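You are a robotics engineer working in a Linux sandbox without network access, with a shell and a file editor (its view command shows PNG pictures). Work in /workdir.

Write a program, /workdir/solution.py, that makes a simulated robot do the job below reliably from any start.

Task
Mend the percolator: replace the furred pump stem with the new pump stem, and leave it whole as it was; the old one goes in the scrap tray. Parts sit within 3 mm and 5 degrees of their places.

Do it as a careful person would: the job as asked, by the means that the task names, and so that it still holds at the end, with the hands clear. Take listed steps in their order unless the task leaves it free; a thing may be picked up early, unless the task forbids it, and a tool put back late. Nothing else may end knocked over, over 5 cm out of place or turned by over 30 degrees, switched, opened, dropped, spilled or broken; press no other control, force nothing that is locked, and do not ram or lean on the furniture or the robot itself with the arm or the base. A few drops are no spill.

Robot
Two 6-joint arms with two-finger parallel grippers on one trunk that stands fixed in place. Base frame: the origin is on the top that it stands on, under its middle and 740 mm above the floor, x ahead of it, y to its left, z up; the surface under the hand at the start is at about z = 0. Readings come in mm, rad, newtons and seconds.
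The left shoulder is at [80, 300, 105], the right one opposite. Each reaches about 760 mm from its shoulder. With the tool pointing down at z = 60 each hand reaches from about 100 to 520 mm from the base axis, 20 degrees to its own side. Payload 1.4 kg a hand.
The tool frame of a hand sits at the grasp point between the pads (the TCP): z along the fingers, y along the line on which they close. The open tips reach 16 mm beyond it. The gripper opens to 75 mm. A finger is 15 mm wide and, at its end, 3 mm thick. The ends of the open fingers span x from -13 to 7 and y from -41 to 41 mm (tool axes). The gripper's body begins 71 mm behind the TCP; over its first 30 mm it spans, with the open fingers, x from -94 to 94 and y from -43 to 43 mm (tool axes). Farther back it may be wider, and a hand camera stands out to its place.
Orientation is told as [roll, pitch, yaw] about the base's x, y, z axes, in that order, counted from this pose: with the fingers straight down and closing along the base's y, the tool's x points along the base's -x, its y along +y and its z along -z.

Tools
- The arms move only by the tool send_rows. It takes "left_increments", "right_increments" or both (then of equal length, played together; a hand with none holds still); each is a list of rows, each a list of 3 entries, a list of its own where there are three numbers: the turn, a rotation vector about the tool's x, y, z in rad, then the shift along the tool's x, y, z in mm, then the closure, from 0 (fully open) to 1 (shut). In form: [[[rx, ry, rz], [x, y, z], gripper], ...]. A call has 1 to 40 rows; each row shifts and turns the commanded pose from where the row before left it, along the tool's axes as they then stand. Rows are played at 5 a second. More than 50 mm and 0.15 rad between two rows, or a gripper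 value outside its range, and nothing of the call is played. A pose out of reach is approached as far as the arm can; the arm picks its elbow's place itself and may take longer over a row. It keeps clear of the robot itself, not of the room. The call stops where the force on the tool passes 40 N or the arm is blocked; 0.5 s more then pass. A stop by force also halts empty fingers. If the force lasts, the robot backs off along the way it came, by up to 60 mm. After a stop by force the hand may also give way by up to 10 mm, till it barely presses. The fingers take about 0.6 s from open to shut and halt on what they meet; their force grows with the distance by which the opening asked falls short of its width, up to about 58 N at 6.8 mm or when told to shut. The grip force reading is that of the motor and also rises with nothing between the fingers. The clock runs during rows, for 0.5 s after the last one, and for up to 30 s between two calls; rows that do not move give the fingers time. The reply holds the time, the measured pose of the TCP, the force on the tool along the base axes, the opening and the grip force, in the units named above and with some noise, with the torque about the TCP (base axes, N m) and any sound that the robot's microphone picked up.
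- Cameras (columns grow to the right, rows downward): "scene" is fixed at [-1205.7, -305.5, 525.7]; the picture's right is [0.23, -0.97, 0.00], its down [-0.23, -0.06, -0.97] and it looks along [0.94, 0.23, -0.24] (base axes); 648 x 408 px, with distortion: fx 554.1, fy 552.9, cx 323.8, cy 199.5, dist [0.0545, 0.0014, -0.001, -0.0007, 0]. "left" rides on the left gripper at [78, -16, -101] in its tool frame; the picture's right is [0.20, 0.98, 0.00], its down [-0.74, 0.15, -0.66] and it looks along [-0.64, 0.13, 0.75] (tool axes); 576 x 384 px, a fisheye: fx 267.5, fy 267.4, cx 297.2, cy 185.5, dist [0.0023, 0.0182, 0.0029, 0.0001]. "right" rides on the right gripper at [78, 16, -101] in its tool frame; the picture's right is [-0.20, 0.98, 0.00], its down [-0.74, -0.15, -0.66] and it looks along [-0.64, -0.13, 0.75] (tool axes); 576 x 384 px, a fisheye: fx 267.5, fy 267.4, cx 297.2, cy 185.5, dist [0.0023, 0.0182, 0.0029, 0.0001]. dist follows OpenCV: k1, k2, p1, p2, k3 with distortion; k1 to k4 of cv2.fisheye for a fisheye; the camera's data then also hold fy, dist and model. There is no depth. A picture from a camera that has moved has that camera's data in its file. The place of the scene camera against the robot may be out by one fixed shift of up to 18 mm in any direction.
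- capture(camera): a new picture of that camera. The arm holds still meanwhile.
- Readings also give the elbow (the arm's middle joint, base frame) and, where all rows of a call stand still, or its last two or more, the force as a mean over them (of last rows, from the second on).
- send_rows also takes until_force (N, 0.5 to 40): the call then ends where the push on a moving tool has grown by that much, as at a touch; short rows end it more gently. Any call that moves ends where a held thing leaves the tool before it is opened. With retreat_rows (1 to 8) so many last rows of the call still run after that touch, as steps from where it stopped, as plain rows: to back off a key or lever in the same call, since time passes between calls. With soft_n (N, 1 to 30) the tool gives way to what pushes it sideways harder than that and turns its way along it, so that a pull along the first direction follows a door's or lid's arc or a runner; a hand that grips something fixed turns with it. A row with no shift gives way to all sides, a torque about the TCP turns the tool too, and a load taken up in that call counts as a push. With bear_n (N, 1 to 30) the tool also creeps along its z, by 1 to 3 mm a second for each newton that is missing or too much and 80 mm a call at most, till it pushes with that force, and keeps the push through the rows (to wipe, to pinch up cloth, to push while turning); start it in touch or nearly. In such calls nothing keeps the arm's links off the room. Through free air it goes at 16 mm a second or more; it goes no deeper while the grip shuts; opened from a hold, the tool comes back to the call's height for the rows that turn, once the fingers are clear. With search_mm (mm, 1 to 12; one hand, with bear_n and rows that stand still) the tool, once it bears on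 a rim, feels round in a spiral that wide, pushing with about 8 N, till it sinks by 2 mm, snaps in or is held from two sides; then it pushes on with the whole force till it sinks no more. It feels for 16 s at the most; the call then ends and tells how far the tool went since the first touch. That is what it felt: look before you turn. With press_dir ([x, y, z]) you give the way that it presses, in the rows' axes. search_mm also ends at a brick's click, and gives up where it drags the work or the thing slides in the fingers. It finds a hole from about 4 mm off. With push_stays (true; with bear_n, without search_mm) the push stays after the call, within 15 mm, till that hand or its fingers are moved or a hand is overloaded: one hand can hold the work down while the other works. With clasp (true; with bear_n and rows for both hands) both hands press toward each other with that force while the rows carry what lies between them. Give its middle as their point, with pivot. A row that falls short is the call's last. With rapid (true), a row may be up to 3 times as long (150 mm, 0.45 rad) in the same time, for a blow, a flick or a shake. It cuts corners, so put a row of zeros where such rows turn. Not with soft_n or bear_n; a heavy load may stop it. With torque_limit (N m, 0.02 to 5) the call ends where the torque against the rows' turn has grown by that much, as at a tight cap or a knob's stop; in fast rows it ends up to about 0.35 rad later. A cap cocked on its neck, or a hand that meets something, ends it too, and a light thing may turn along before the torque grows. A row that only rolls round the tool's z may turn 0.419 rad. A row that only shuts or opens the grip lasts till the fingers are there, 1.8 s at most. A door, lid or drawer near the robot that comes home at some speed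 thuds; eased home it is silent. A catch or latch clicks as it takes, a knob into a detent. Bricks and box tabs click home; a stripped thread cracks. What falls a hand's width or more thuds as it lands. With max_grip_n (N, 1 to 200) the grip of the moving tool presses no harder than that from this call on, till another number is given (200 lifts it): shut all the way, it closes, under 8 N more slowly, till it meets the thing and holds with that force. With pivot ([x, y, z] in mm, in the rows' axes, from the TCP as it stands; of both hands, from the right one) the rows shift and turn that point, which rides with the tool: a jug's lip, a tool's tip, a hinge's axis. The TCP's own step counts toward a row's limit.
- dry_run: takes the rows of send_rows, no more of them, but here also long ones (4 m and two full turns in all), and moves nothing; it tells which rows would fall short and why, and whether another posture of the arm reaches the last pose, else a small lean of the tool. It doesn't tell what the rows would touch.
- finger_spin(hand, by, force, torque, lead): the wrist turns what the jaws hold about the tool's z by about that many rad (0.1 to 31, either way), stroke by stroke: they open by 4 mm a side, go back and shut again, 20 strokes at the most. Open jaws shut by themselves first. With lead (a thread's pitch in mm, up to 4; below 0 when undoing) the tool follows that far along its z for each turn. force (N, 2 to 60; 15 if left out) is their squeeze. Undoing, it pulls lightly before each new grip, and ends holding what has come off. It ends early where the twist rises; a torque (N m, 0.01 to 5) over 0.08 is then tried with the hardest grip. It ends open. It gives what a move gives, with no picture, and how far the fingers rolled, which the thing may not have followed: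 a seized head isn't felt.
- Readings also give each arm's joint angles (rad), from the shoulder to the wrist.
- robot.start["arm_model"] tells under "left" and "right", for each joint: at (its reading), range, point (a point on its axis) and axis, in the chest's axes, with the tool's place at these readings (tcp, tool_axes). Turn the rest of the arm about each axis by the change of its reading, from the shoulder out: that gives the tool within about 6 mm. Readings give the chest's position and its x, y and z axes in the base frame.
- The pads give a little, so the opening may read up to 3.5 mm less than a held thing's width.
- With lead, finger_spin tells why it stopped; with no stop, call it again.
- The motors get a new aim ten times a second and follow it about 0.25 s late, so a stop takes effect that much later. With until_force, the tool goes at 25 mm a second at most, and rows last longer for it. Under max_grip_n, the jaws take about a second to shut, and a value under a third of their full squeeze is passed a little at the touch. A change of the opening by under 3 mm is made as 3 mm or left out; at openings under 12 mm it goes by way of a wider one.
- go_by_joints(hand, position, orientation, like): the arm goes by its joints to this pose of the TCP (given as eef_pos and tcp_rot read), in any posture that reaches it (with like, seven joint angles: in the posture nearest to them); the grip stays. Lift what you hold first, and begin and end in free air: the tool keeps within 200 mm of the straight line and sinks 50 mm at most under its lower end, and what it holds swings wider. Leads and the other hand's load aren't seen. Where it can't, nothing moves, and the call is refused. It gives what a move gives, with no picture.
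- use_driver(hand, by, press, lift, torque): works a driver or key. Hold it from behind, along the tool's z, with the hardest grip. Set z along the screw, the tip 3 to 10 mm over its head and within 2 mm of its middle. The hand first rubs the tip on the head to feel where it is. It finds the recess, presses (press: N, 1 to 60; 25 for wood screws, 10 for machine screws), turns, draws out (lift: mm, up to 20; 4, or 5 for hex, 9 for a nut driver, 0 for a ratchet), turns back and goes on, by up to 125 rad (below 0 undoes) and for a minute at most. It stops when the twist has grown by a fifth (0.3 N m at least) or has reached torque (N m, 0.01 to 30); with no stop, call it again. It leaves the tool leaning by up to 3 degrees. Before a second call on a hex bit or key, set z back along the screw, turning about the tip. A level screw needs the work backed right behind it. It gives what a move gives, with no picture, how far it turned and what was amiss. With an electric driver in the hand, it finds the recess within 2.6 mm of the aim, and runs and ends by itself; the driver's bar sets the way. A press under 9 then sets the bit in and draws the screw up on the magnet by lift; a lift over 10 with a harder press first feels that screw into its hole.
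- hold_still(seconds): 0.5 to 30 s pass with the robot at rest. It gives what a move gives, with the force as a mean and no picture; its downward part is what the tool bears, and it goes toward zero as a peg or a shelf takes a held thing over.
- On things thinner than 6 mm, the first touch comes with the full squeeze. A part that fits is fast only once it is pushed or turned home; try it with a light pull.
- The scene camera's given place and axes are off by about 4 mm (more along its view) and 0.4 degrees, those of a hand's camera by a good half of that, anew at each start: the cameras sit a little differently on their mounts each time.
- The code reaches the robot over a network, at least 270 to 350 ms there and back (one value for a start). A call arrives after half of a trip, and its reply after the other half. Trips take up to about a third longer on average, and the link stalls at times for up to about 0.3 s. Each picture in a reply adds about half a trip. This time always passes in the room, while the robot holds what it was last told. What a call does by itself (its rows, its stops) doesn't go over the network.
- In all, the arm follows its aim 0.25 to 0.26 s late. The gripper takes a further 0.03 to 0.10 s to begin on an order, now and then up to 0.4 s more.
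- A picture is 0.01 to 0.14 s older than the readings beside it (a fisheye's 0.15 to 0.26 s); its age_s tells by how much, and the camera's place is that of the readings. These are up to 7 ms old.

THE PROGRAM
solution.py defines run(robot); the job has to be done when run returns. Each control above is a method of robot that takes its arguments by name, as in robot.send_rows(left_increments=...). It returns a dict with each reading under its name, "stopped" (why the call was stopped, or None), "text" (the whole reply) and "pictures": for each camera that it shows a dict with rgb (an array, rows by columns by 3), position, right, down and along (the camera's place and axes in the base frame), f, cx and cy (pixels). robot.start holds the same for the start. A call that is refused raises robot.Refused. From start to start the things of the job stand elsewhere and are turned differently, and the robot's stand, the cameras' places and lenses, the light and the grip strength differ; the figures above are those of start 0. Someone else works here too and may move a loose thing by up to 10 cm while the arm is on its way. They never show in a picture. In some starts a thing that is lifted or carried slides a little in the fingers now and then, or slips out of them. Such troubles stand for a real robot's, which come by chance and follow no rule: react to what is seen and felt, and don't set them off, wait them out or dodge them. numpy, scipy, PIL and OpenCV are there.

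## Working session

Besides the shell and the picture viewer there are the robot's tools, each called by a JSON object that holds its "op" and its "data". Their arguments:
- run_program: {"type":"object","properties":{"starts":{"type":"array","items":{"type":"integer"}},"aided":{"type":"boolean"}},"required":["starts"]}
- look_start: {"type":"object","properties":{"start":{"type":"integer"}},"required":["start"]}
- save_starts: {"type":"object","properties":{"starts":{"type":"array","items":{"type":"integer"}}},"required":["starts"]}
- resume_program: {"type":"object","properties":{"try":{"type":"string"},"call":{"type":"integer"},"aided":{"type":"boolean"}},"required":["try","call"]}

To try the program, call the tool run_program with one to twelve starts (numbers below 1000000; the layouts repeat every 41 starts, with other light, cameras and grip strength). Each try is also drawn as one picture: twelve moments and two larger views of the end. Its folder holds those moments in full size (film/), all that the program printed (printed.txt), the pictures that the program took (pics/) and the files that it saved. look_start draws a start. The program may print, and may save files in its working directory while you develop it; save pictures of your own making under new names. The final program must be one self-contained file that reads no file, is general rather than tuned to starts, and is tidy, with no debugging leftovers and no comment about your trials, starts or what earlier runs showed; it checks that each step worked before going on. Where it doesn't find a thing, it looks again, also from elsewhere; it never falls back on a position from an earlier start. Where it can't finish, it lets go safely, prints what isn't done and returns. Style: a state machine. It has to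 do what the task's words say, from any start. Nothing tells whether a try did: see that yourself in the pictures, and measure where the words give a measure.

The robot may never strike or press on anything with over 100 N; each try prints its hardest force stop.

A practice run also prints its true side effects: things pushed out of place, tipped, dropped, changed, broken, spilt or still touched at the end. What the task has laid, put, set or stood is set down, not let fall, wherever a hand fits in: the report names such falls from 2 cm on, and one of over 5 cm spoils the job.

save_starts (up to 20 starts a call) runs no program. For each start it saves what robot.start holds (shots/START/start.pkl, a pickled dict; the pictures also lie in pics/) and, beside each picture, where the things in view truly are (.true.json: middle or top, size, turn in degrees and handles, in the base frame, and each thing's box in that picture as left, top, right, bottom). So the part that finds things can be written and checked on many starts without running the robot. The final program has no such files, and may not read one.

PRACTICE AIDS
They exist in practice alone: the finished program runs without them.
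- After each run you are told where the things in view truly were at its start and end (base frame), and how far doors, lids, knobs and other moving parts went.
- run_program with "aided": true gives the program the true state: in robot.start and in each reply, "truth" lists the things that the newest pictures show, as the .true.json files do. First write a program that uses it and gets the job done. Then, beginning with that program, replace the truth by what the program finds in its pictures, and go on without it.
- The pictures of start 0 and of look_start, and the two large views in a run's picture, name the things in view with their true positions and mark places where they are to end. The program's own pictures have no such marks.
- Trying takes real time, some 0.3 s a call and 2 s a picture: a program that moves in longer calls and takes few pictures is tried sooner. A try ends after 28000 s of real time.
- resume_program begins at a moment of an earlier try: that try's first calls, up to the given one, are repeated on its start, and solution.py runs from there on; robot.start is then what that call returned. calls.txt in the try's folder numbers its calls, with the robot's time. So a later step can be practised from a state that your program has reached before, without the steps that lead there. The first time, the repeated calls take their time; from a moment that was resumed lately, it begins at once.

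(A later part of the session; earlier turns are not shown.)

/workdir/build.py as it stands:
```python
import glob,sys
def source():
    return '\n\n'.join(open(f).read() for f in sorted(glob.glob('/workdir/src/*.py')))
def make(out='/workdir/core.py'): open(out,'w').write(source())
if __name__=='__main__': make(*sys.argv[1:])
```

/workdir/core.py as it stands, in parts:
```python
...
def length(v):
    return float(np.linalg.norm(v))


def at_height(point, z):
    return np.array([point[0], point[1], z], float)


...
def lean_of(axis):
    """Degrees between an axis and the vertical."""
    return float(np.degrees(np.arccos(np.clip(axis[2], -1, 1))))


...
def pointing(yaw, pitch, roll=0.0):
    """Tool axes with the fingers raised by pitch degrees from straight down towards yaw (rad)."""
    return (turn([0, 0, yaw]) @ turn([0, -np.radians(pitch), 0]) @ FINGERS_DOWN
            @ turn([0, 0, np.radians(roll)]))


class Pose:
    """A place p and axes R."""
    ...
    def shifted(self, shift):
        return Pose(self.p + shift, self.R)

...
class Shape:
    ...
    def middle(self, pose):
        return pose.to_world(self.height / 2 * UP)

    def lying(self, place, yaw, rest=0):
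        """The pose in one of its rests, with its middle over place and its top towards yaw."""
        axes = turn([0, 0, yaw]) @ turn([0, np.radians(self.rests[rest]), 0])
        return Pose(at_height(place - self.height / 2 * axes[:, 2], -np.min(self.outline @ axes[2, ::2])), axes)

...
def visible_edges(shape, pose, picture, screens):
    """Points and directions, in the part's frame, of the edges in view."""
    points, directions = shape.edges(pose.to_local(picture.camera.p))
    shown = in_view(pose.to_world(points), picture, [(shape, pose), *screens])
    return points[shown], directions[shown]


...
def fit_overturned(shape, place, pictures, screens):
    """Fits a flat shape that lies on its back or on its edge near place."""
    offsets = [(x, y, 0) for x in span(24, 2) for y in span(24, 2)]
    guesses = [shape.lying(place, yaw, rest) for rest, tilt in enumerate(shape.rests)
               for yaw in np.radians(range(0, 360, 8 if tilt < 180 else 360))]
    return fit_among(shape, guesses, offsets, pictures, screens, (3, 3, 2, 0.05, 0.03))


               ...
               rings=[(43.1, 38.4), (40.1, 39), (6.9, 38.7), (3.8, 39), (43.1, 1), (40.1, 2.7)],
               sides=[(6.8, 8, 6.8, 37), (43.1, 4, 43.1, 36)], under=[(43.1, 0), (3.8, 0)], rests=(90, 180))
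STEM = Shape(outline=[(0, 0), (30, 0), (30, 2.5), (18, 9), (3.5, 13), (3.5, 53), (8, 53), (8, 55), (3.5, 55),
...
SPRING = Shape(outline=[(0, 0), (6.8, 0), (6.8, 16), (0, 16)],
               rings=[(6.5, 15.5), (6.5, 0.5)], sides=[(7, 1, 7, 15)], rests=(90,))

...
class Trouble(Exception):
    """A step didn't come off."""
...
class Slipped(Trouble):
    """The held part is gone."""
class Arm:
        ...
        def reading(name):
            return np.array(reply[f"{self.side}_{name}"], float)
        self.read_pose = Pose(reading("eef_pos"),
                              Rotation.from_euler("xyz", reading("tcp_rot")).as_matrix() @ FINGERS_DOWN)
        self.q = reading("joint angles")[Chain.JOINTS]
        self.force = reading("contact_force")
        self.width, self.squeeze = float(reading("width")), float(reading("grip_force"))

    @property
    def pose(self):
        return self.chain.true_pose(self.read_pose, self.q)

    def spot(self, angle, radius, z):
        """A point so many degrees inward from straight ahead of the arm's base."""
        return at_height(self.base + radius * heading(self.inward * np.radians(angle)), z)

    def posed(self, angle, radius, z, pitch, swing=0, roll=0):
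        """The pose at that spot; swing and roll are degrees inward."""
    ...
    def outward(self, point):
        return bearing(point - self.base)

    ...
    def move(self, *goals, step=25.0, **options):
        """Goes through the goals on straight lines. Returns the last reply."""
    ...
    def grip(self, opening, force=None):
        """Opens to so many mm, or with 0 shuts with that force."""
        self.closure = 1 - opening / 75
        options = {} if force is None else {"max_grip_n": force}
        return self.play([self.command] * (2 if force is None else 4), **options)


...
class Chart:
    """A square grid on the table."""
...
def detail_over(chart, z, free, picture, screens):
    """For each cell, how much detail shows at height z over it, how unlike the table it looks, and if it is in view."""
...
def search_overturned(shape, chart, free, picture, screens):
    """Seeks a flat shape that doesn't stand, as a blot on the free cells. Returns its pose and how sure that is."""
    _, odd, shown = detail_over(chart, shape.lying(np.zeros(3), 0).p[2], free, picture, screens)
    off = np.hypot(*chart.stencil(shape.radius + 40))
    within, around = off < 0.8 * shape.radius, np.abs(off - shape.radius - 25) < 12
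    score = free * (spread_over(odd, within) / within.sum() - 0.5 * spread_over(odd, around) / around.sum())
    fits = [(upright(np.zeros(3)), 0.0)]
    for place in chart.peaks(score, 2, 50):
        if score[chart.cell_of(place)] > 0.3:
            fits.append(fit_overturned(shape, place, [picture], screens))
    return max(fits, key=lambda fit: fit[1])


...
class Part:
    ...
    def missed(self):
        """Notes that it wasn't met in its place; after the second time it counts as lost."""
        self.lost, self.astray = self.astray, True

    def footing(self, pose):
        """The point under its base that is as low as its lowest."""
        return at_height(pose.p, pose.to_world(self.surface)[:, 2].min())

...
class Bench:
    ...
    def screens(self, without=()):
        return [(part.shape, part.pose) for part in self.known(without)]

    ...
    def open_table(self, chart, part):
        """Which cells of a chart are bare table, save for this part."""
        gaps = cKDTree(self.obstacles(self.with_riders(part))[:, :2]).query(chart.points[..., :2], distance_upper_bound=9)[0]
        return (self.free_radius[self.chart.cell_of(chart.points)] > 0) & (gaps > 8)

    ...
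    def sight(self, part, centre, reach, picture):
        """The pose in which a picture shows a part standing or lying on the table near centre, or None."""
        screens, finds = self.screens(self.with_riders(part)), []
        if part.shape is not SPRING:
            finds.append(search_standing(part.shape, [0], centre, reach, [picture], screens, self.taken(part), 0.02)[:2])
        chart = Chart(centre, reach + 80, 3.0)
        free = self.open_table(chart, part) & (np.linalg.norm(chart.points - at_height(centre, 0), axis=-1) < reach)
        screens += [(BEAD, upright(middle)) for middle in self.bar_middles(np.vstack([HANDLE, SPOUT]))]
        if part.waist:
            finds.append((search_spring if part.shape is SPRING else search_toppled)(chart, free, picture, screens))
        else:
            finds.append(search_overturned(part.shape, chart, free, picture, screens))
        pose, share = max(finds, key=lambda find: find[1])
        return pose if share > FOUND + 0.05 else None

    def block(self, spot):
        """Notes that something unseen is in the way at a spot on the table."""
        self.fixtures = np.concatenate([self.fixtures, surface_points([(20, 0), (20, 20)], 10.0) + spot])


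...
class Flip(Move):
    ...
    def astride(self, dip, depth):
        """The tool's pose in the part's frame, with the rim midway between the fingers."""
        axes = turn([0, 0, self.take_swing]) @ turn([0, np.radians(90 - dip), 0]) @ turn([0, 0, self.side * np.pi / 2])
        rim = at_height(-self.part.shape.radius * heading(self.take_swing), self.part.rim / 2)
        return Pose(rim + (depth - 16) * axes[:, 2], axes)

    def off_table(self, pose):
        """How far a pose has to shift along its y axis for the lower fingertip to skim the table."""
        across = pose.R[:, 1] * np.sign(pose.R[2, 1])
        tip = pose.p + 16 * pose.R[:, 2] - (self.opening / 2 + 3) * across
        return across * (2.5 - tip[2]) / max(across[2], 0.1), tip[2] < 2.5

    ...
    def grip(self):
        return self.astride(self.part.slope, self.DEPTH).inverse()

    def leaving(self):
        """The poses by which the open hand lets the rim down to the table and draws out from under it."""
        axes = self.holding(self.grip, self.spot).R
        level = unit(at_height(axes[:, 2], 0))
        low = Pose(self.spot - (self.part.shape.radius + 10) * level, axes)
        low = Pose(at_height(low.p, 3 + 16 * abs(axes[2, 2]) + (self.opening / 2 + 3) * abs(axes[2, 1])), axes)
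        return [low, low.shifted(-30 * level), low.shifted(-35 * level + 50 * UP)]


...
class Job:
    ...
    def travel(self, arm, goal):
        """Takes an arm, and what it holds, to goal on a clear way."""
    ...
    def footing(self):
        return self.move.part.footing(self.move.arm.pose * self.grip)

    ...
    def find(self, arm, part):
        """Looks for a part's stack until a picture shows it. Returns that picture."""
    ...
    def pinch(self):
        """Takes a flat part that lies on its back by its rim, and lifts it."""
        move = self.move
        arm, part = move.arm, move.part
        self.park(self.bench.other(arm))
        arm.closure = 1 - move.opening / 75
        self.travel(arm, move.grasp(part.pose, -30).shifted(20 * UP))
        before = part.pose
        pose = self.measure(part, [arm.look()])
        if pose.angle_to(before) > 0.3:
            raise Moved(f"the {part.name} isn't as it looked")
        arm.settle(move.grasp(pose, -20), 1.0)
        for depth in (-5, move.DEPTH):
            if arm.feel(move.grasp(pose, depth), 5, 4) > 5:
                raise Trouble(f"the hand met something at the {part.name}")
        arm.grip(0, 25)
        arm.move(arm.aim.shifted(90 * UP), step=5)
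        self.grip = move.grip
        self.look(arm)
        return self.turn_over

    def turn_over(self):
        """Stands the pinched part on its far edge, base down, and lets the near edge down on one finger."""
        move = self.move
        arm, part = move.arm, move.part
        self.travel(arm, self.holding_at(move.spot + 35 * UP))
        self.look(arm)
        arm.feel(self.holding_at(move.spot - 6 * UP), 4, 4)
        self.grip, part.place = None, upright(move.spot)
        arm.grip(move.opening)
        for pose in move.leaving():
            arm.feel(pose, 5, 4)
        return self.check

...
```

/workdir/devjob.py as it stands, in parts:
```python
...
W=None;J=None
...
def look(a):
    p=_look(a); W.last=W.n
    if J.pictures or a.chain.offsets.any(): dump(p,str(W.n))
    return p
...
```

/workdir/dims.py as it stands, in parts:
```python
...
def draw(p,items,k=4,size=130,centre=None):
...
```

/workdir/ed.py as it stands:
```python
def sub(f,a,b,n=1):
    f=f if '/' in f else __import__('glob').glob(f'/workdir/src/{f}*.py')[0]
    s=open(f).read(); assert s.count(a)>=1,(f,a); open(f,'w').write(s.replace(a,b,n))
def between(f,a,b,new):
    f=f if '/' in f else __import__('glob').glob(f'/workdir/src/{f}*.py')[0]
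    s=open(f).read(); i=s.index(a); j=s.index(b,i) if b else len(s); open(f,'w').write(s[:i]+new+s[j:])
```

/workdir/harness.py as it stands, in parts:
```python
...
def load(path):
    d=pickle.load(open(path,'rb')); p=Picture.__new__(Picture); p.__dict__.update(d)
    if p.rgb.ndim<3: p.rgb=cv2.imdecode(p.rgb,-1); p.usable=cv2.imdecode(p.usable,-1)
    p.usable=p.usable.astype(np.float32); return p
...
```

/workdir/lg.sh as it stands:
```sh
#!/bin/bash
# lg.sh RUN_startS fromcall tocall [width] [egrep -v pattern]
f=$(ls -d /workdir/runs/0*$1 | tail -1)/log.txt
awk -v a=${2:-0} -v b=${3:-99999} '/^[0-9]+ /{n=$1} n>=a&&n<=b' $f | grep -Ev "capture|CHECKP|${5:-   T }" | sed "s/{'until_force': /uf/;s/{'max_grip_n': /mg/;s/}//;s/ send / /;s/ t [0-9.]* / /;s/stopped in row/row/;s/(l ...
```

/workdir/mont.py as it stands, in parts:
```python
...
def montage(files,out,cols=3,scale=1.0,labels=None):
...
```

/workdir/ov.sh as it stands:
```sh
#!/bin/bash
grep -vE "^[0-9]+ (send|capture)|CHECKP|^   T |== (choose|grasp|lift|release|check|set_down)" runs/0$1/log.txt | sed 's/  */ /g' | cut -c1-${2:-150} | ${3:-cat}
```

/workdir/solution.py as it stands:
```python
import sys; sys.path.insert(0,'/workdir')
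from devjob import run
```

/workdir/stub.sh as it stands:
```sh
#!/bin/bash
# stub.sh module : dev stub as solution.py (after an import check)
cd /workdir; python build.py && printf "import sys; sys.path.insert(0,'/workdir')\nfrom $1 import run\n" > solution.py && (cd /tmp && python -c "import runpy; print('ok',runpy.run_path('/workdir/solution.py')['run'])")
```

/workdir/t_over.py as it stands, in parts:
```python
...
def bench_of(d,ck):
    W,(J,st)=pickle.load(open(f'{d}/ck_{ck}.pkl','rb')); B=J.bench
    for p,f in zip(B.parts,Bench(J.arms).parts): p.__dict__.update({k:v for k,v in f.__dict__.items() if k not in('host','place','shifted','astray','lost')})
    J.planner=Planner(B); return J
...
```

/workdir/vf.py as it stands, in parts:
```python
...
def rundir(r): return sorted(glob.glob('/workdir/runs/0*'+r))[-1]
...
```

```bash
cd /workdir && cat > t_x.py <<'EOF'
from t_over import *
J=bench_of(rundir('45_start93'),223); B=J.bench; part=B.spreader; d=rundir('46_start93'); O=[]
for n in (229,233,235):
    p=load(f'{d}/p/{n}.pkl'); c=np.array([291,313,10.]); screens=B.screens([part]); chart=Chart(c,110,3.0)
    free=B.open_table(chart,part)&(np.linalg.norm(chart.points-at_height(c,0),axis=-1)<30)
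    pose,q=search_overturned(part.shape,chart,free,p,screens); print(n,pose.p,q)
    _, odd, shown = detail_over(chart, 14, free, p, screens); print(odd[free].mean(),shown[free].mean())
    pose,q=fit_overturned(SPREADER,c,[p],screens); print(pose.p,q)
    O.append(draw(p,[(SPREADER,pose)],2,220))
montage(O,'v/m.png',3,1,['']*3)
EOF
python t_x.py
```

```text
229 [0. 0. 0.] 0.0
0.07699096 1.0
[292.5 312.9  17.2] 0.9329268292682927
233 [0. 0. 0.] 0.0
0.079295665 1.0
[292.6 312.9  17.5] 0.9090909090909091
235 [0. 0. 0.] 0.0
0.06534106 1.0
[291.1 314.4  14.9] 0.8455284552845529
```

View /workdir/v/m.png

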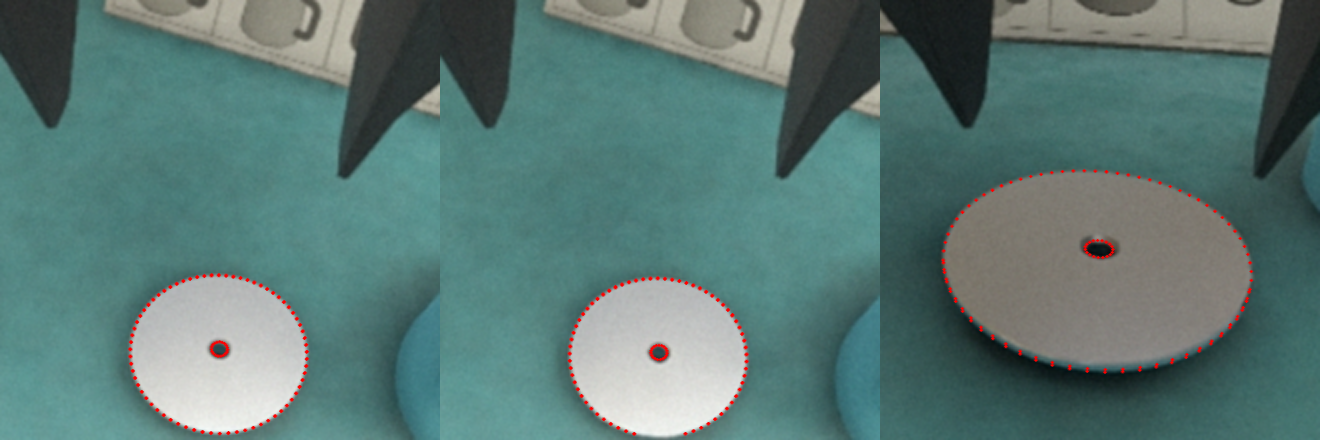

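```bash
cd /workdir && cat > e_tmp.py <<'EOF'
from ed import *
sub('45','''    _, odd, shown = detail_over(chart, shape.lying(np.zeros(3), 0).p[2], free, picture, screens)
''','''    table = ndimage.binary_dilation(free, iterations=30)
    _, odd, _ = detail_over(chart, shape.lying(np.zeros(3), 0).p[2], table, picture, screens)
''')
sub('50','''        pose, share = max(finds, key=lambda find: find[1])
''','''        finds = [(pose, share - 0.03 * max(abs(part.footing(pose)[2]) - 6, 0)) for pose, share in finds]
        pose, share = max(finds, key=lambda find: find[1])
''')
EOF
python e_tmp.py; ./stub.sh devjob
```

```text
ok <function run at 0x7fcb23f40180>
```

{"op": "resume_program", "data": {"try": "045_start93", "call": 223, "aided": true}}

```text
start 93: the program ran to its end; ended at 595 s after 48 calls; force stops 0; side effects: none; picture: runs/047_start93/film.png
truly, at the start (base frame, mm): percolator pot middle [312.0, 154.0, 63.0], turned -57.0 degrees; new pump stem middle [289.0, -35.0, 69.0], turned -51.0 degrees; percolator lid middle [309.0, 159.0, 143.0], turned -57.0 degrees; perc scrap top [400.0, -200.0, 4.0], turned -90.0 degrees; scrap tray middle [400.0, -200.0, 14.0], turned -90.0 degrees; percolator leaflet middle [638.0, 266.0, 133.0], turned -101.0 degrees; coffee can middle [720.0, -400.0, 70.0], turned -100.0 degrees
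truly, at the end (base frame, mm): percolator pot middle [309.0, 155.0, 63.0], turned -58.0 degrees; new pump stem middle [307.0, 160.0, 73.0], turned -23.0 degrees; grounds basket middle [308.0, 160.0, 95.0], turned -52.0 degrees; spreader plate middle [308.0, 160.0, 122.0], turned -6.0 degrees; percolator lid middle [257.0, 490.0, 24.0], turned 15.0 degrees; furred pump stem middle [154.0, -70.0, 69.0], turned -105.0 degrees; perc scrap top [400.0, -200.0, 4.0], turned -90.0 degrees; percolator leaflet middle [638.0, 266.0, 133.0], turned -101.0 degrees; scrap tray middle [400.0, -200.0, 14.0], turned -90.0 degrees
Not done: the lid isn't seated on the pot; the furred stem isn't in the scrap tray
```

```bash
cd /workdir && ./lg.sh 47_start93 223 330 170
```

```text
224 l 3  [213.2,287.5,189.9] F [0.0,-0.7,0.3] w 74.5 0.1
   sight spreader plate reach 450 [291.9 313.2   9.7] yaw -146 lean 179 | true ([294.0,312.0,8.0],180)
226 l 3  [203.7,327.2,190.7] F [-0.6,0.0,-0.2] w 74.5 0.1
228 l 4  [281.0,329.8,188.9] F [-0.9,0.3,-0.8] w 74.5 0.1
   sight spreader plate reach 30 [292.8 312.9   9.7] yaw -165 lean 179 | true ([294.0,312.0,8.0],180)
== choose call 229
== approach call 229 left spreader plate -> [395.7 478.4   0. ] pitch None 60 swings [240.  60.]
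230 l 4  [204.9,326.6,190.3] F [0.6,-0.4,0.8] w 74.5 0.0
   sight spreader plate reach 130 [292.1 313.5   9.5] yaw -167 lean 180 | true ([294.0,312.0,8.0],180)
== pinch call 231
232 l 10  [241.9,388.1,60.7] F [-0.6,-0.7,-0.3] w 44.5 0.0
   sight spreader plate reach 30 [292.6 313.7   7.1] yaw -92 lean 179 | true ([294.0,312.0,8.0],180)
234 l 2  [246.6,382.4,30.9] F [0.2,-0.1,0.4] w 44.5 0.2
235 l 5 uf5 [254.6,368.6,25.4] F [-0.1,0.8,-0.4] w 44.5 0.0
236 l 6 uf5 [268.6,347.9,26.7] F [0.6,1.7,0.0] w 44.5 0.1
237 l 4 mg25 [271.6,340.4,36.7] F [0.1,0.7,3.6] w 3.1 25.9
   ?? command off 4.0 deg,lag [ 0.2 -0.1 -0.1]
238 l 18  [267.4,347.5,116.5] F [0.6,0.5,0.0] w 2.5 22.1
== turn_over call 239
240 l 23  [389.2,438.5,91.5] F [0.0,-0.3,0.2] w 2.5 22.2
242 l 11 uf4 [389.8,439.2,50.9] F [-0.3,0.9,1.0] w 2.5 22.1
243 l 2  [389.9,438.8,50.7] F [0.4,0.1,0.4] w 42.4 0.0
244 l 5 uf5 [389.7,423.8,36.9] F [0.3,0.6,0.2] w 42.4 0.0
245 l 8 uf5 [389.1,393.4,37.7] F [-0.5,0.4,-0.2] w 42.4 0.0
246 l 13 uf5 [388.1,389.2,86.9] F [0.0,0.2,-1.2] w 42.4 0.1
== check call 246
247 l 12  [301.7,457.2,192.1] F [0.6,-0.4,-0.6] w 75.0 0.1
   search_s SPREADER [394.6 477.3   2. ] lean [0. 0.] q 0.91 err [-0.4  0.3  2. ] tilt 0
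== choose call 248
== approach call 248 left spreader plate -> new stem pitch 30  swings [0. 0.]
249 l 1  [302.0,457.4,193.0] F [-0.6,0.0,-0.9] w 75.0 0.0
   search_s SPREADER [394.2 476.7   1. ] lean [0. 0.] q 0.90 err [-0.8 -0.3  1. ] tilt 0
== grasp call 250
251 l 9  [387.1,482.0,64.3] F [1.8,-0.1,-0.6] w 75.0 0.1
   fit_stan SPREADER [394.6 475.4   0.3] lean [ 0.4 -0.2] q 0.82 err [-0.4 -1.6  0.3] tilt 0
253 l 1  [387.3,481.5,63.0] F [-0.2,0.1,-1.6] w 58.6 0.0
254 l 6 uf5 [388.0,480.8,32.3] F [-0.4,-0.3,0.7] w 44.9 0.0
255 l 1  [388.6,481.4,32.0] F [-0.6,-0.8,-0.2] w 44.9 0.2
256 l 4 mg25 [389.6,481.6,32.4] F [-0.5,0.0,0.0] w 19.5 23.5
== lift call 256
257 l 6 uf8 [387.9,481.0,65.6] F [-0.3,-0.5,-0.8] w 19.5 23.8
   fit_held SPREADER [393.5 475.1  34. ] lean [0.7 0.3] q 0.72 err [-0.5 -0.9  1. ] tilt 1
== align call 258
259 l 20  [312.7,255.0,196.7] F [0.5,-0.1,0.6] w 19.5 23.7
261 l 15  [222.7,94.7,197.0] F [0.3,0.8,-0.4] w 19.5 23.6
   fit_held SPREADER [229.6 105.1 167.2] lean [ 0.6 -0. ] q 0.76 err [-0.4  1.1  3.2] tilt 0
   fit_stan POT [303.3 160.6  -0. ] lean [ 1.1 -0. ] q 0.81 err [-2.6  0.5 -0. ] tilt 0
   fit_stan STEM [302.  161.5   4. ] lean [ 0.9 -0.6] q 0.47 err [-5.   1.5 -0. ] tilt 0
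== seat call 262
   REL spreader out 0.7 side 1.0 pitch 30 nudge 0
263 l 10  [301.8,154.8,184.7] F [0.5,-0.7,0.1] w 19.5 23.4
264 l 3 uf5 [302.8,154.4,176.1] F [1.3,-1.2,0.2] w 19.5 23.9
265 l 1  [302.7,154.5,176.1] F [0.3,-0.6,0.0] w 19.5 23.3
266 l 1  [303.0,155.7,175.9] F [1.8,-0.8,0.4] w 19.5 23.7
267 l 20 uf3 [302.7,156.1,146.7] F [-0.7,0.7,-0.6] w 19.5 23.0 row 17 TOUCH
   feel short 9.0
== release call 267
268 l 2  [302.6,156.0,146.7] F [-0.3,-0.5,-0.5] w 43.7 0.1
269 l 4  [302.6,157.4,178.4] F [-0.2,1.0,-0.3] w 43.7 0.0
== check call 269
270 l 4  [274.2,190.3,222.9] F [-0.4,0.1,-0.3] w 74.5 0.0
   search_s POT [303.3 161.5   0.6] lean [0. 0.] q 0.91 err [-2.5  1.4  0.6] tilt 0
   fit_stan SPREADER [306.  163.1 118. ] lean [0.3 0.9] q 0.78 err [-2.   3.1  3. ] tilt 0
END 271 593.7
```

```bash
cd /workdir && echo '{"ck":"runs/045_start109/ck_69.pkl","stop":2}' > conf.json
```

```text
(no output)
```

{"op": "resume_program", "data": {"try": "045_start109", "call": 69, "aided": true}}

```text
start 109: the program ran to its end; ended at 223 s after 25 calls; force stops 0; side effects: none; picture: runs/048_start109/film.png
truly, at the start (base frame, mm): percolator pot middle [337.0, 159.0, 63.0], turned -32.0 degrees; new pump stem middle [249.0, -129.0, 69.0], turned 171.0 degrees; spreader plate middle [332.0, 162.0, 122.0], turned -32.0 degrees; percolator lid middle [332.0, 162.0, 143.0], turned -32.0 degrees; furred pump stem middle [332.0, 162.0, 73.0], turned -32.0 degrees; perc scrap top [400.0, -200.0, 4.0], turned -90.0 degrees; scrap tray middle [400.0, -200.0, 14.0], turned -90.0 degrees; percolator leaflet middle [612.0, 183.0, 133.0], turned -79.0 degrees; coffee can middle [720.0, -400.0, 70.0], turned -100.0 degrees
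truly, at the end (base frame, mm): percolator lid middle [364.0, 516.0, 24.0], turned 5.0 degrees
Not done: the spring isn't seated on the new stem; the new stem isn't seated on the pot; the basket isn't seated on the new stem; the spreader plate isn't seated on the new stem; the lid isn't seated on the pot; the furred stem isn't in the scrap tray
```

```bash
cd /workdir && ./lg.sh 48_start109 69 330 170
```

```text
70 l 6  [265.5,300.5,182.4] F [0.5,-0.4,-1.1] w 75.1 0.0
   sight lid reach 450 [361.8 301.2  23.5] yaw 72 lean 135 | true ([365.0,299.0,24.0],138)
72 l 3  [289.3,318.6,182.7] F [-0.2,-0.7,-0.4] w 75.1 0.1
74 l 5  [215.1,318.9,212.1] F [0.1,-0.4,0.6] w 75.1 0.0
   sight lid reach 30 [360.1 298.3  23.4] yaw 70 lean 139 | true ([365.0,299.0,24.0],138)
== choose call 75
== approach call 75 left lid -> [367.4 523.4   0. ] pitch None 60 swings [300.  15.]
76 l 5  [289.1,318.4,184.1] F [-0.8,-0.2,-1.1] w 75.1 0.0
   sight lid reach 130 [361.6 300.9  21.7] yaw 74 lean 137 | true ([365.0,299.0,24.0],138)
== pinch call 77
78 l 8  [297.9,343.8,104.4] F [0.0,0.1,0.7] w 49.2 0.1
   sight lid reach 30 [361.2 299.5  23.1] yaw 70 lean 138 | true ([365.0,299.0,24.0],138)
80 l 2  [304.6,339.6,79.1] F [-0.1,1.4,-0.1] w 49.2 0.0
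81 l 4 uf5 [313.9,332.2,71.8] F [-1.3,-0.2,0.5] w 49.2 0.0
82 l 5 uf5 [325.8,324.3,61.3] F [0.1,0.3,0.4] w 49.2 0.1
83 l 4 mg25 [326.0,324.2,60.9] F [-1.0,-0.4,-0.4] w 10.0 24.2
84 l 18  [324.7,324.7,148.8] F [0.1,-0.4,-0.7] w 10.0 23.6
== turn_over call 85
86 l 19  [353.0,495.6,113.0] F [0.4,-1.1,0.1] w 9.6 23.0
88 l 11 uf4 [356.5,498.7,80.7] F [0.8,-0.5,0.9] w 9.6 23.2
   ?? command off 1.7 deg,lag [-0.5  0.   0.9]
89 l 2  [353.5,496.8,74.8] F [-0.4,-0.3,-0.6] w 48.8 0.3
90 l 13 uf5 [335.8,474.9,31.6] F [-0.7,-0.1,1.3] w 48.8 0.1
91 l 8 uf5 [317.2,452.0,32.8] F [1.3,0.3,-0.5] w 48.8 0.0
92 l 13 uf5 [312.5,448.9,83.2] F [0.1,1.0,-0.3] w 48.8 0.0
== check call 92
93 l 16  [291.2,488.0,185.8] F [-0.9,-0.3,-0.8] w 74.7 0.0
   search_s LID [359.1 514.3   1.2] lean [0. 0.] q 0.88 err [-4.9 -1.7  1.2] tilt 0
END 94 222.3
```

```bash
cd /workdir && cat > e_tmp.py <<'EOF'
from ed import *
sub('60','''        arm.move(arm.aim.shifted(90 * UP), step=5)
        self.grip = move.grip
        self.look(arm)
''','''        arm.move(arm.aim.shifted(90 * UP), step=5)
        if arm.width < 1:
            part.missed()
            raise Trouble(f"the fingers missed the rim of the {part.name}")
        self.grip = move.grip
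''')
sub('60','''35 * UP))
        self.look(arm)
''','''35 * UP))
''')
between('55','    def off_table(self','    @property\n    def grip','''    def skimming(self, pose):
        """The pose, shifted along its y axis if need be, so that the lower fingertip is clear of the table."""
        across = pose.R[:, 1] * np.sign(pose.R[2, 1])
        tip = pose.p + 16 * pose.R[:, 2] - (self.opening / 2 + 3) * across
        return pose.shifted(across * max(2.5 - tip[2], 0) / max(across[2], 0.1))

    def grasp(self, pose, depth=DEPTH):
        return self.skimming(pose * self.astride(self.dip, depth))

    def gets_under(self, pose):
        """Whether the lower finger has room between the rim and the table."""
        shift = self.grasp(pose).p - (pose * self.astride(self.dip, self.DEPTH)).p
        return length(shift) < (self.opening - self.part.rim) / 2 - 1

''')
sub('55','''        low = Pose(self.spot - (self.part.shape.radius + 10) * level, axes)
        low = Pose(at_height(low.p, 3 + 16 * abs(axes[2, 2]) + (self.opening / 2 + 3) * abs(axes[2, 1])), axes)
''','''        low = self.skimming(Pose(self.spot - (self.part.shape.radius + 25) * level, axes))
''')
EOF
python e_tmp.py
cat >> devjob.py <<'EOF'
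def drops(*plan):
    """plan: (part name, place, pitch change, roll): lets the part go there after it is lifted"""
    plan=list(plan); f=Job.lift
    def lift(J):
        r=f(J)
        if plan and plan[0][0] in J.move.part.name:
            _,place,pitch,roll=plan.pop(0); arm=J.move.arm; place=np.array(place,float)
            J.travel(arm,Pose(place,pointing(arm.outward(place),J.move.pitch+pitch,roll)))
            try: arm.grip(75)
            finally: arm.aim=arm.pose
            W.hold_still(seconds=2); raise Slipped('forced')
        return r
    lift.__name__='lift'; Job.lift=lift
EOF
./stub.sh devjob; ./ov.sh 45_start84 120 | grep -E "== (approach|reach)"; ls runs/045_start84 | grep ck_ | tr '\n' ' '
```

```text
ok <function run at 0x7fefbac440e0>
== reach_handle call 44 left lid -> [257.8 491.3 0. ] pitch 25 swings [0. 0.]
== approach call 71 left spreader plate -> [395.5 478.7 0. ] pitch 30 swings [0. 0.]
== approach call 90 left basket -> [334.3 319.5 0. ] pitch 30 swings [0. 0.]
== approach call 107 left furred stem -> [417.1 170.3 0. ] pitch 35 swings [0. 0.]
== approach call 125 right new stem -> [151.9 -68.4 0. ] pitch 20 swings [0. 0.]
== approach call 144 left spring -> new stem pitch 35 swings [0. 0.]
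== approach call 187 left new stem -> pot pitch 35 swings [0. 0.]
== approach call 208 left basket -> new stem pitch 30 swings [0. 0.]
== approach call 232 left spreader plate -> new stem pitch 30 swings [0. 0.]
== approach call 269 left lid -> pot pitch 25 swings [0. 0.]
== approach call 292 left furred stem -> [ 370. -268. 4.] pitch 60 swings [0. 0.]
ck_107.pkl ck_125.pkl ck_144.pkl ck_158.pkl ck_171.pkl ck_187.pkl ck_196.pkl ck_208.pkl ck_217.pkl ck_232.pkl ck_242.pkl ck_253.pkl ck_269.pkl ck_278.pkl ck_292.pkl ck_311.pkl ck_44.pkl ck_71.pkl ck_90.pkl 
```

```bash
cd /workdir && echo '{"ck":"runs/045_start84/ck_208.pkl","stop":5,"do":"drops((\"basket\",(400,370,80),55,90))"}' > conf.json
```

```text
(no output)
```

{"op": "resume_program", "data": {"try": "045_start84", "call": 208, "aided": true}}

```text
start 84: the program ran to its end; ended at 695 s after 111 calls; force stops 0; side effects: none; picture: runs/049_start84/film.png
truly, at the start (base frame, mm): percolator pot middle [288.0, 59.0, 63.0], turned -61.0 degrees; new pump stem middle [74.0, -111.0, 69.0], turned 42.0 degrees; percolator lid middle [285.0, 65.0, 143.0], turned -61.0 degrees; perc scrap top [367.0, -269.0, 4.0], turned 36.0 degrees; scrap tray middle [367.0, -269.0, 14.0], turned 36.0 degrees; percolator leaflet middle [620.0, -65.0, 133.0], turned -97.0 degrees; coffee can middle [720.0, -500.0, 70.0], turned -100.0 degrees
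truly, at the end (base frame, mm): percolator pot middle [285.0, 60.0, 63.0], turned -62.0 degrees; percolator lid middle [282.0, 65.0, 143.0], turned -77.0 degrees; furred pump stem middle [365.0, -264.0, 73.0], turned -77.0 degrees; perc scrap top [367.0, -269.0, 4.0], turned 36.0 degrees; scrap tray middle [367.0, -269.0, 14.0], turned 36.0 degrees; percolator leaflet middle [620.0, -65.0, 133.0], turned -97.0 degrees
lift: the left arm has no clear way
The percolator is mended.
```

```bash
cd /workdir && ./lg.sh 49_start84 216 330 150 | head -70
```

```text
216 l 4 mg30 [330.5,320.3,43.9] F [0.1,-0.9,0.1] w 12.3 26.5
== lift call 216
217 l 6 uf8 [329.7,319.9,78.3] F [0.3,0.0,-0.6] w 12.3 26.2
   fit_held BASKET [334.1 318.3  29.2] lean [1.1 0.1] q 0.81 err [ 0.1 -1.7 -4.8] tilt 0
!!  lift Hemmed('the left arm has no clear way')
== recover call 218
219 l 11 uf10 [328.0,319.6,183.8] F [-0.2,0.2,-1.3] w 12.3 26.0
== set_down call 219
220 l 5  [328.9,319.8,93.8] F [0.2,-0.5,0.7] w 12.3 25.8
   fit_held BASKET [333.8 318.1  44.7] lean [ 0.4 -0.1] q 0.87 err [-0.2 -0.9 -4.3] tilt 1
222 l 3  [329.0,321.6,64.8] F [-0.5,-0.6,-0.4] w 12.3 26.8
223 l 13 uf4 [330.9,322.1,44.2] F [0.1,-0.5,1.4] w 12.3 25.8 row 9 TOUCH
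   feel short 17.5
== release call 223
224 l 2  [330.6,321.3,44.3] F [1.2,0.0,0.0] w 36.3 0.1
225 l 3  [331.2,322.6,73.9] F [0.1,-0.5,0.0] w 36.3 0.0
== check call 225
226 l 9  [230.4,334.3,193.5] F [0.1,0.4,-0.3] w 75.0 0.1
   search_s BASKET [333.6 318.3  -3.6] lean [0. 0.] q 0.74 err [-2.4 -2.7 -3.6] tilt 0
== choose call 227
== approach call 227 left basket -> new stem pitch 30  swings [  0. -15.]
228 l 1  [230.6,333.0,195.1] F [1.2,-0.5,-1.0] w 75.0 0.1
   search_s BASKET [332.9 317.5  -3.6] lean [0. 0.] q 0.69 err [-3.1 -3.5 -3.6] tilt 0
== grasp call 229
230 l 9  [327.6,319.7,77.3] F [-0.4,-1.2,-0.2] w 75.0 0.0
   fit_stan BASKET [335.2 319.5  -5.2] lean [ 0.3 -0. ] q 0.71 err [-0.8 -1.5 -5.2] tilt 0
232 l 1  [330.5,321.7,73.2] F [-1.5,-0.5,-1.2] w 50.1 0.1
233 l 5 uf5 [330.8,321.0,43.7] F [0.0,0.2,0.4] w 36.9 0.0
234 l 4 mg30 [331.1,321.3,43.4] F [0.4,-0.6,0.8] w 12.3 26.7
== lift call 234
235 l 6 uf8 [329.9,321.7,77.8] F [-0.6,0.0,-0.7] w 12.3 27.0
   fit_held BASKET [334.3 320.   29.4] lean [1.1 0.1] q 0.84 err [-0.7 -1.  -4.6] tilt 0
== align call 236
237 l 15  [334.1,140.7,212.5] F [-0.8,1.0,-0.8] w 12.3 26.1
239 l 16  [177.8,54.2,211.0] F [-1.1,0.0,0.3] w 12.3 26.3
   fit_held BASKET [186.1  60.2 162.8] lean [ 0.2 -0.4] q 0.79 err [ 4.1  4.2 -0.2] tilt 1
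   fit_stan POT [279.7  70.9  -0.8] lean [ 1.1 -0.8] q 0.79 err [-2.4  4.7 -0.8] tilt 0
   fit_stan STEM [280.7  70.3   3.1] lean [0.8 1. ] q 0.61 err [-2.3  3.3 -0.9] tilt 0
== seat call 240
   REL basket out 3.8 side 3.6 pitch 30 nudge 0
241 l 10  [277.9,69.3,201.7] F [-0.5,0.4,-1.0] w 12.3 26.9
242 l 3 uf5 [277.9,68.3,192.5] F [-0.2,-0.5,-0.2] w 12.3 26.4
243 l 1  [277.9,68.3,192.5] F [1.6,-0.3,0.0] w 12.3 26.8
244 l 1  [278.6,69.0,192.6] F [0.0,-0.3,-0.2] w 12.3 27.5
245 l 40 uf3 [279.5,67.8,187.0] F [-0.2,0.3,-1.5] w 12.3 26.6 row 6 TOUCH
246 l 37 uf3 [281.3,66.7,120.9] F [-0.7,0.6,-0.9] w 12.3 26.3 row 37 TOUCH
   feel short 6.6
== release call 246
247 l 2  [281.9,68.8,120.6] F [0.1,0.5,1.1] w 36.3 0.0
248 l 6  [282.7,68.9,179.8] F [0.1,-0.5,-0.8] w 36.3 0.1
== check call 248
249 l 4  [266.4,103.0,225.4] F [-0.5,0.3,-0.8] w 75.0 0.1
   search_s POT [280.8  68.   -2.8] lean [0. 0.] q 0.88 err [-1.3  1.8 -2.8] tilt 0
   fit_stan BASKET [283.7  69.6  72.9] lean [0.7 1.1] q 0.59 err [-0.3  1.6 -2.1] tilt 0
== choose call 250
== approach call 250 left spreader plate -> new stem pitch 30  swings [  0. -15.]
251 l 19  [307.7,461.4,194.1] F [-1.0,-0.4,-1.3] w 75.0 0.0
   search_s SPREADER [396.6 476.9  -1.7] lean [0. 0.] q 0.88 err [-1.4 -6.1 -1.7] tilt 0
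== grasp call 252
253 l 9  [392.1,483.3,61.8] F [0.6,-0.6,0.5] w 75.0 0.2
   fit_stan SPREADER [397.1 479.4  -3.9] lean [ 0.2 -0.1] q 0.87 err [-0.9 -3.6 -3.9] tilt 0
255 l 1  [392.1,484.7,57.5] F [0.5,0.6,-0.4] w 43.8 0.1
256 l 5 uf5 [392.6,485.5,28.1] F [-1.1,0.2,0.8] w 43.8 0.1
257 l 1  [392.0,485.1,27.8] F [0.8,-1.0,0.3] w 43.8 0.1
258 l 4 mg25 [392.0,485.6,26.6] F [1.0,-0.8,0.7] w 19.5 25.5
== lift call 258
259 l 6 uf8 [392.1,485.4,61.5] F [1.9,0.0,-0.9] w 19.5 25.6
   fit_held SPREADER [397.5 479.5  30.7] lean [ 0.8 -0.1] q 0.87 err [-0.5 -2.5 -4.3] tilt 0
== align call 260
261 l 28  [335.1,138.4,192.4] F [-0.4,0.3,-0.1] w 19.5 25.2
```

```bash
cd /workdir && python - <<'EOF'
from ed import *
sub('/workdir/devjob.py',"J.travel(arm,Pose(place,pointing(arm.outward(place),J.move.pitch+pitch,roll)))","J.travel(arm,Pose(at_height(place,170),pointing(arm.outward(place),J.move.pitch))); R=pointing(arm.outward(place),J.move.pitch+pitch,roll); arm.move(Pose(at_height(place,170),R),Pose(place,R))")
EOF
echo '{"ck":"runs/045_start84/ck_208.pkl","stop":4,"do":"drops((\"basket\",(400,370,75),50,90))"}' > conf.json
```

```text
(no output)
```

{"op": "resume_program", "data": {"try": "045_start84", "call": 208, "aided": true}}

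```text
start 84: the program ran to its end; ended at 578 s after 57 calls; force stops 0; side effects: none; picture: runs/050_start84/film.png
truly, at the start (base frame, mm): percolator pot middle [288.0, 59.0, 63.0], turned -61.0 degrees; new pump stem middle [74.0, -111.0, 69.0], turned 42.0 degrees; percolator lid middle [285.0, 65.0, 143.0], turned -61.0 degrees; perc scrap top [367.0, -269.0, 4.0], turned 36.0 degrees; scrap tray middle [367.0, -269.0, 14.0], turned 36.0 degrees; percolator leaflet middle [620.0, -65.0, 133.0], turned -97.0 degrees; coffee can middle [720.0, -500.0, 70.0], turned -100.0 degrees
truly, at the end (base frame, mm): percolator pot middle [285.0, 61.0, 63.0], turned -61.0 degrees; new pump stem middle [283.0, 67.0, 73.0], turned 55.0 degrees; grounds basket middle [425.0, 394.0, 20.0], turned -76.0 degrees; spreader plate middle [123.0, 32.0, 8.0], turned -38.0 degrees; percolator lid middle [195.0, 542.0, 24.0], turned 45.0 degrees; furred pump stem middle [419.0, 169.0, 69.0], turned -35.0 degrees; perc scrap top [367.0, -269.0, 4.0], turned 36.0 degrees; scrap tray middle [367.0, -269.0, 14.0], turned 36.0 degrees
lift: forced
Not done: the basket isn't seated on the new stem; the spreader plate isn't seated on the new stem; the lid isn't seated on the pot; the furred stem isn't in the scrap tray
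```

```bash
cd /workdir && ./lg.sh 50_start84 218 270 150 | head -50
```

```text
218 l 8  [397.7,373.1,181.0] F [-0.6,-0.8,-0.2] w 12.3 26.2
219 l 22  [390.8,371.4,89.2] F [0.4,0.0,0.0] w 12.3 25.8
220 l 2  [390.6,370.9,91.4] F [-0.2,-0.4,0.7] w 74.7 0.0
!!  lift Slipped('forced')
== recover call 221
222 l 10 uf10 [389.2,370.6,194.1] F [-0.1,-0.3,0.7] w 74.7 0.1
== choose call 222
== seek call 222
223 l 19  [339.8,392.6,194.1] F [-0.9,0.0,0.0] w 74.7 0.1
   sight basket reach 450 [423.1 389.8  15.9] yaw -134 lean 179 | true ([425.0,394.0,20.0],0)
225 l 1  [343.8,394.1,194.0] F [-1.2,-0.4,-2.5] w 74.7 0.0
227 l 5  [266.7,375.2,225.4] F [0.2,0.3,0.8] w 74.7 0.0
   sight basket reach 30 [422.5 388.8  15.3] yaw 123 lean 180 | true ([425.0,394.0,20.0],0)
== choose call 228
== approach call 228 left spreader plate -> [126.5  33.5   0. ] pitch 30  swings [-60.   0.]
229 l 7  [305.0,459.1,193.2] F [-0.9,-0.6,-1.0] w 74.7 0.0
   search_s SPREADER [396.1 478.2  -2.3] lean [0. 0.] q 0.87 err [-1.9 -4.8 -2.3] tilt 0
== grasp call 230
231 l 11  [389.1,488.9,56.3] F [-0.4,-0.1,0.7] w 74.7 0.1
   fit_stan SPREADER [396.3 481.9  -3.5] lean [0.1 0.3] q 0.83 err [-1.7 -1.1 -3.5] tilt 0
233 l 1  [391.1,492.5,56.1] F [0.5,0.3,-0.1] w 48.0 0.0
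234 l 5 uf5 [390.5,492.7,26.1] F [-0.1,0.4,0.2] w 43.8 0.0
235 l 1  [390.4,492.7,26.1] F [0.4,-0.3,-0.7] w 43.8 0.1
236 l 1  [390.3,492.6,24.9] F [-0.5,0.0,0.2] w 43.8 0.1
237 l 4 mg25 [390.7,493.2,24.4] F [-0.7,0.1,0.1] w 21.0 26.3
== lift call 237
238 l 6 uf8 [389.7,492.8,59.3] F [0.2,-0.1,-0.9] w 21.0 26.7
   fit_held SPREADER [395.8 481.9  31.3] lean [0.5 0.6] q 0.80 err [-1.2 -1.1 -2.7] tilt 0
== set_down call 239
240 l 37  [115.5,26.0,73.9] F [-0.4,0.3,0.5] w 21.0 26.1
   fit_held SPREADER [124.6  34.2  43. ] lean [-0.6  0.1] q 0.82 err [2.6 3.2 1. ] tilt 1
242 l 3  [115.5,26.8,46.6] F [0.0,0.1,0.3] w 21.0 26.4
243 l 13 uf4 [115.7,25.0,30.9] F [1.1,0.2,-0.3] w 20.7 26.2 row 8 TOUCH
   feel short 22.4
== release call 243
244 l 2  [115.7,26.3,31.0] F [-0.2,0.6,-0.1] w 43.8 0.0
245 l 3  [115.9,26.0,59.5] F [-0.2,-0.2,0.0] w 43.8 0.0
== check call 245
246 l 9  [113.9,110.1,191.7] F [0.4,0.5,-0.3] w 74.7 0.1
   search_s SPREADER [122.8  34.6   0.8] lean [0. 0.] q 0.87 err [-0.2  2.6  0.8] tilt 0
== choose call 247
== approach call 247 left lid -> [197.5 538.5   0. ] pitch 25  swings [0. 0.]
248 l 21  [179.4,452.6,192.5] F [0.5,0.1,-0.7] w 74.7 0.1
   search_s LID [258.7 488.9  -2.6] lean [0. 0.] q 0.85 err [ 2.7 -5.1 -2.6] tilt 0
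== grasp call 249
250 l 8  [251.7,496.7,82.9] F [-0.3,0.9,1.0] w 74.7 0.1
   fit_stan LID [257.6 490.6  -3.5] lean [ 0.3 -0.1] q 0.79 err [ 1.6 -3.4 -3.5] tilt 0
252 l 1  [249.8,498.4,81.9] F [1.2,1.5,-0.1] w 53.1 0.0
253 l 6 uf5 [248.8,498.1,47.4] F [0.1,0.0,1.2] w 53.1 0.0
254 l 1  [249.3,498.7,46.4] F [-1.5,-0.9,0.1] w 53.1 0.0
```

```bash
cd /workdir && cat > e_tmp.py <<'EOF'
from ed import *
sub('26','rests=(90, 180))','rests=(90,))')
between('50','        finds = [(pose, share - 0.03','    def block(','''        finds = [(share * len(visible_edges(part.shape, pose, picture, screens)[0]), pose) for pose, share in finds
                 if share - 0.03 * max(abs(part.footing(pose)[2]) - 6, 0) > FOUND + 0.05]
        return max(finds, key=lambda find: find[0], default=(0, None))[1]

''')
EOF
python e_tmp.py; ./stub.sh devjob
cat > t_sight.py <<'EOF'
"""sight on pictures of upright parts: any wrong rests?"""
from t_over import *
import re
for run in sys.argv[1:]:
    d=rundir(run); L=open(d+'/log.txt').read().split('\n'); cks=sorted(int(f[3:-4]) for f in os.listdir(d) if f.startswith('ck_')); out=[]
    for i,l in enumerate(L):
        m=re.match(r'== check call (\d+)',l)
        if not m: continue
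        k=[x for x in L[i:i+12] if 'search_s' in x]
        if not k or k[0].split()[1] not in('LID','SPREADER','BASKET') or abs(float(k[0].split('[')[1].split(']')[0].split()[2]))>15: continue
        n=int([x for x in L[i:i+12] if 'capture' in x][0].split()[0]); J=bench_of(d,min(c for c in cks if c>=n)); B=J.bench
        part=getattr(B,k[0].split()[1].lower()); p=load(f'{d}/p/{n}.pkl'); c=part.shape.middle(part.pose)
        for centre,reach in ((p.camera.p,450),(c,30)):
            r=B.sight(part,centre,reach,p); out.append(part.name[:3]+(':none' if r is None else ':%.0f/%.0f'%(length(part.shape.middle(r)-c),lean_of(r.R[:,2]))))
    print(run,*out)
EOF
(python t_sight.py 45_start84 45_start85 45_start86 45_start103 45_start104 > /tmp/a.txt 2>&1 & python t_sight.py 45_start107 45_start111 45_start113 45_start115 45_start117 > /tmp/b.txt 2>&1; wait; cat /tmp/a.txt /tmp/b.txt)
echo '{"ck":"runs/045_start84/ck_208.pkl","stop":3,"do":"drops((\"basket\",(400,370,50),52,108))"}' > conf.json
```

```text
ok <function run at 0x7ff492b68040>
45_start84 lid:0/0 lid:0/0 spr:11/179 spr:11/179 bas:0/0 bas:0/0
45_start85 lid:0/0 lid:0/0 spr:10/179 spr:10/179 bas:0/0 bas:0/0
45_start86 lid:0/0 lid:0/0 spr:10/179 spr:10/179 bas:0/0 bas:0/0
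45_start103 lid:0/0 lid:0/0 spr:11/179 spr:11/179 bas:0/0 bas:0/0
45_start104 lid:0/0 lid:0/0 spr:10/180 spr:10/180 bas:0/0 bas:0/0
45_start107 lid:0/0 lid:0/0 spr:9/179 spr:9/179 bas:0/0 bas:0/0
45_start111 lid:0/0 lid:0/0 spr:10/178 spr:10/178 bas:0/0 bas:0/0
45_start113 lid:0/0 lid:0/0 spr:9/180 spr:8/178 bas:0/0 bas:0/0
45_start115 lid:0/0 lid:0/0 spr:11/179 spr:11/179 bas:0/0 bas:0/0
45_start117 lid:0/0 lid:0/0 spr:11/179 spr:10/178 bas:0/0 bas:0/0
```

{"op": "resume_program", "data": {"try": "045_start84", "call": 208, "aided": true}}

```text
start 84: the program ran to its end; ended at 556 s after 43 calls; force stops 0; side effects: none; picture: runs/051_start84/film.png
truly, at the start (base frame, mm): percolator pot middle [288.0, 59.0, 63.0], turned -61.0 degrees; new pump stem middle [74.0, -111.0, 69.0], turned 42.0 degrees; percolator lid middle [285.0, 65.0, 143.0], turned -61.0 degrees; perc scrap top [367.0, -269.0, 4.0], turned 36.0 degrees; scrap tray middle [367.0, -269.0, 14.0], turned 36.0 degrees; percolator leaflet middle [620.0, -65.0, 133.0], turned -97.0 degrees; coffee can middle [720.0, -500.0, 70.0], turned -100.0 degrees
truly, at the end (base frame, mm): percolator pot middle [285.0, 61.0, 63.0], turned -61.0 degrees; new pump stem middle [283.0, 67.0, 73.0], turned 55.0 degrees; grounds basket middle [283.0, 68.0, 95.0], turned -135.0 degrees; spreader plate middle [398.0, 483.0, 7.0], turned 8.0 degrees; percolator lid middle [256.0, 494.0, 24.0], turned 28.0 degrees; furred pump stem middle [419.0, 169.0, 69.0], turned -35.0 degrees; perc scrap top [367.0, -269.0, 4.0], turned 36.0 degrees; scrap tray middle [367.0, -269.0, 14.0], turned 36.0 degrees; percolator leaflet middle [620.0, -65.0, 133.0], turned -97.0 degrees
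lift: forced
Not done: the spreader plate isn't seated on the new stem; the lid isn't seated on the pot; the furred stem isn't in the scrap tray
```

```bash
cd /workdir && ./lg.sh 51_start84 218 270 150 | head -40
```

```text
218 l 6 uf8 [329.7,320.1,78.3] F [1.1,-0.2,-0.7] w 12.3 26.1
   fit_held BASKET [334.  318.2  29.6] lean [1.1 0.1] q 0.84 err [ 0.  -1.8 -4.4] tilt 0
220 l 8  [397.4,372.4,180.8] F [-0.8,-0.4,-0.6] w 12.3 25.9
221 l 28  [390.8,371.2,106.8] F [0.3,-0.1,-1.4] w 12.3 26.2 left hand out of reach,approached as far as the arm can: row 25 (row 25: joint 3,4 at its 
222 l 2  [391.0,371.8,107.3] F [0.4,0.8,-0.6] w 74.7 0.0
!!  lift Slipped('forced')
== recover call 223
224 l 9 uf10 [389.8,371.8,194.1] F [0.9,-0.4,-0.7] w 74.7 0.1
== choose call 224
== seek call 224
225 l 22  [341.2,394.1,194.4] F [-1.3,-0.5,-0.6] w 74.7 0.0
   sight basket reach 450 [423.8 404.   17.4] yaw 0 lean 0 | true ([425.0,408.0,22.0],2)
227 l 1  [343.8,404.8,194.3] F [0.0,-0.5,-0.2] w 74.7 0.0
229 l 5  [269.8,385.1,225.2] F [-0.4,-0.3,-0.3] w 74.7 0.1
   sight basket reach 30 [422.7 404.   17. ] yaw 0 lean 0 | true ([425.0,408.0,22.0],2)
== choose call 230
== approach call 230 left basket -> new stem pitch 30  swings [-15.   0.]
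231 l 3  [319.3,397.7,195.5] F [-0.3,0.0,0.8] w 74.7 0.0
   search_s BASKET [424.1 403.9  -3.8] lean [0. 0.] q 0.61 err [-0.9 -4.1 -3.8] tilt 2
== grasp call 232
233 l 8  [417.4,411.1,76.7] F [-0.9,0.2,-0.4] w 74.7 0.1
   fit_stan BASKET [424.9 404.9  -4.2] lean [ 0.2 -0.5] q 0.67 err [-0.1 -3.1 -4.2] tilt 2
235 l 1  [419.6,411.0,75.9] F [0.3,0.3,0.2] w 46.8 0.1
236 l 6 uf5 [419.7,410.5,45.7] F [-0.1,-0.2,0.0] w 36.6 0.1
237 l 4 mg30 [420.5,411.1,45.0] F [-0.1,0.1,-0.2] w 12.9 31.1
== lift call 237
238 l 6 uf8 [419.5,410.5,79.5] F [-0.8,0.0,-1.1] w 12.9 30.5
   fit_held BASKET [424.4 405.6  31. ] lean [ 1.6 -0.6] q 0.87 err [ 0.4 -2.4 -4. ] tilt 1
== align call 239
240 l 26  [314.3,152.7,211.3] F [-0.3,0.2,-0.5] w 12.9 30.2
242 l 16  [183.8,28.0,211.7] F [-0.1,0.8,-0.7] w 12.9 30.3
   fit_held BASKET [193.3  34.8 163.4] lean [ 0.2 -0.1] q 0.80 err [ 2.3  2.8 -0.6] tilt 1
   fit_stan POT [279.2  70.2  -1.9] lean [ 1.3 -0.9] q 0.70 err [-2.9  3.9 -1.9] tilt 0
   fit_stan STEM [282.5  68.7   2.1] lean [0.  0.3] q 0.59 err [-0.5  1.7 -1.9] tilt 0
== seat call 243
   REL basket out 2.3 side 2.8 pitch 30 nudge 0
244 l 10  [277.4,65.8,200.4] F [1.9,-0.8,0.4] w 12.9 30.4
245 l 3 uf5 [276.9,65.2,190.9] F [0.3,0.0,0.7] w 12.9 30.0
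246 l 1  [277.2,64.9,191.5] F [0.4,-0.4,-0.7] w 12.9 30.1
247 l 40 uf3 [278.3,64.7,120.8] F [-0.3,0.4,-0.6] w 12.9 29.9 row 39 TOUCH
```

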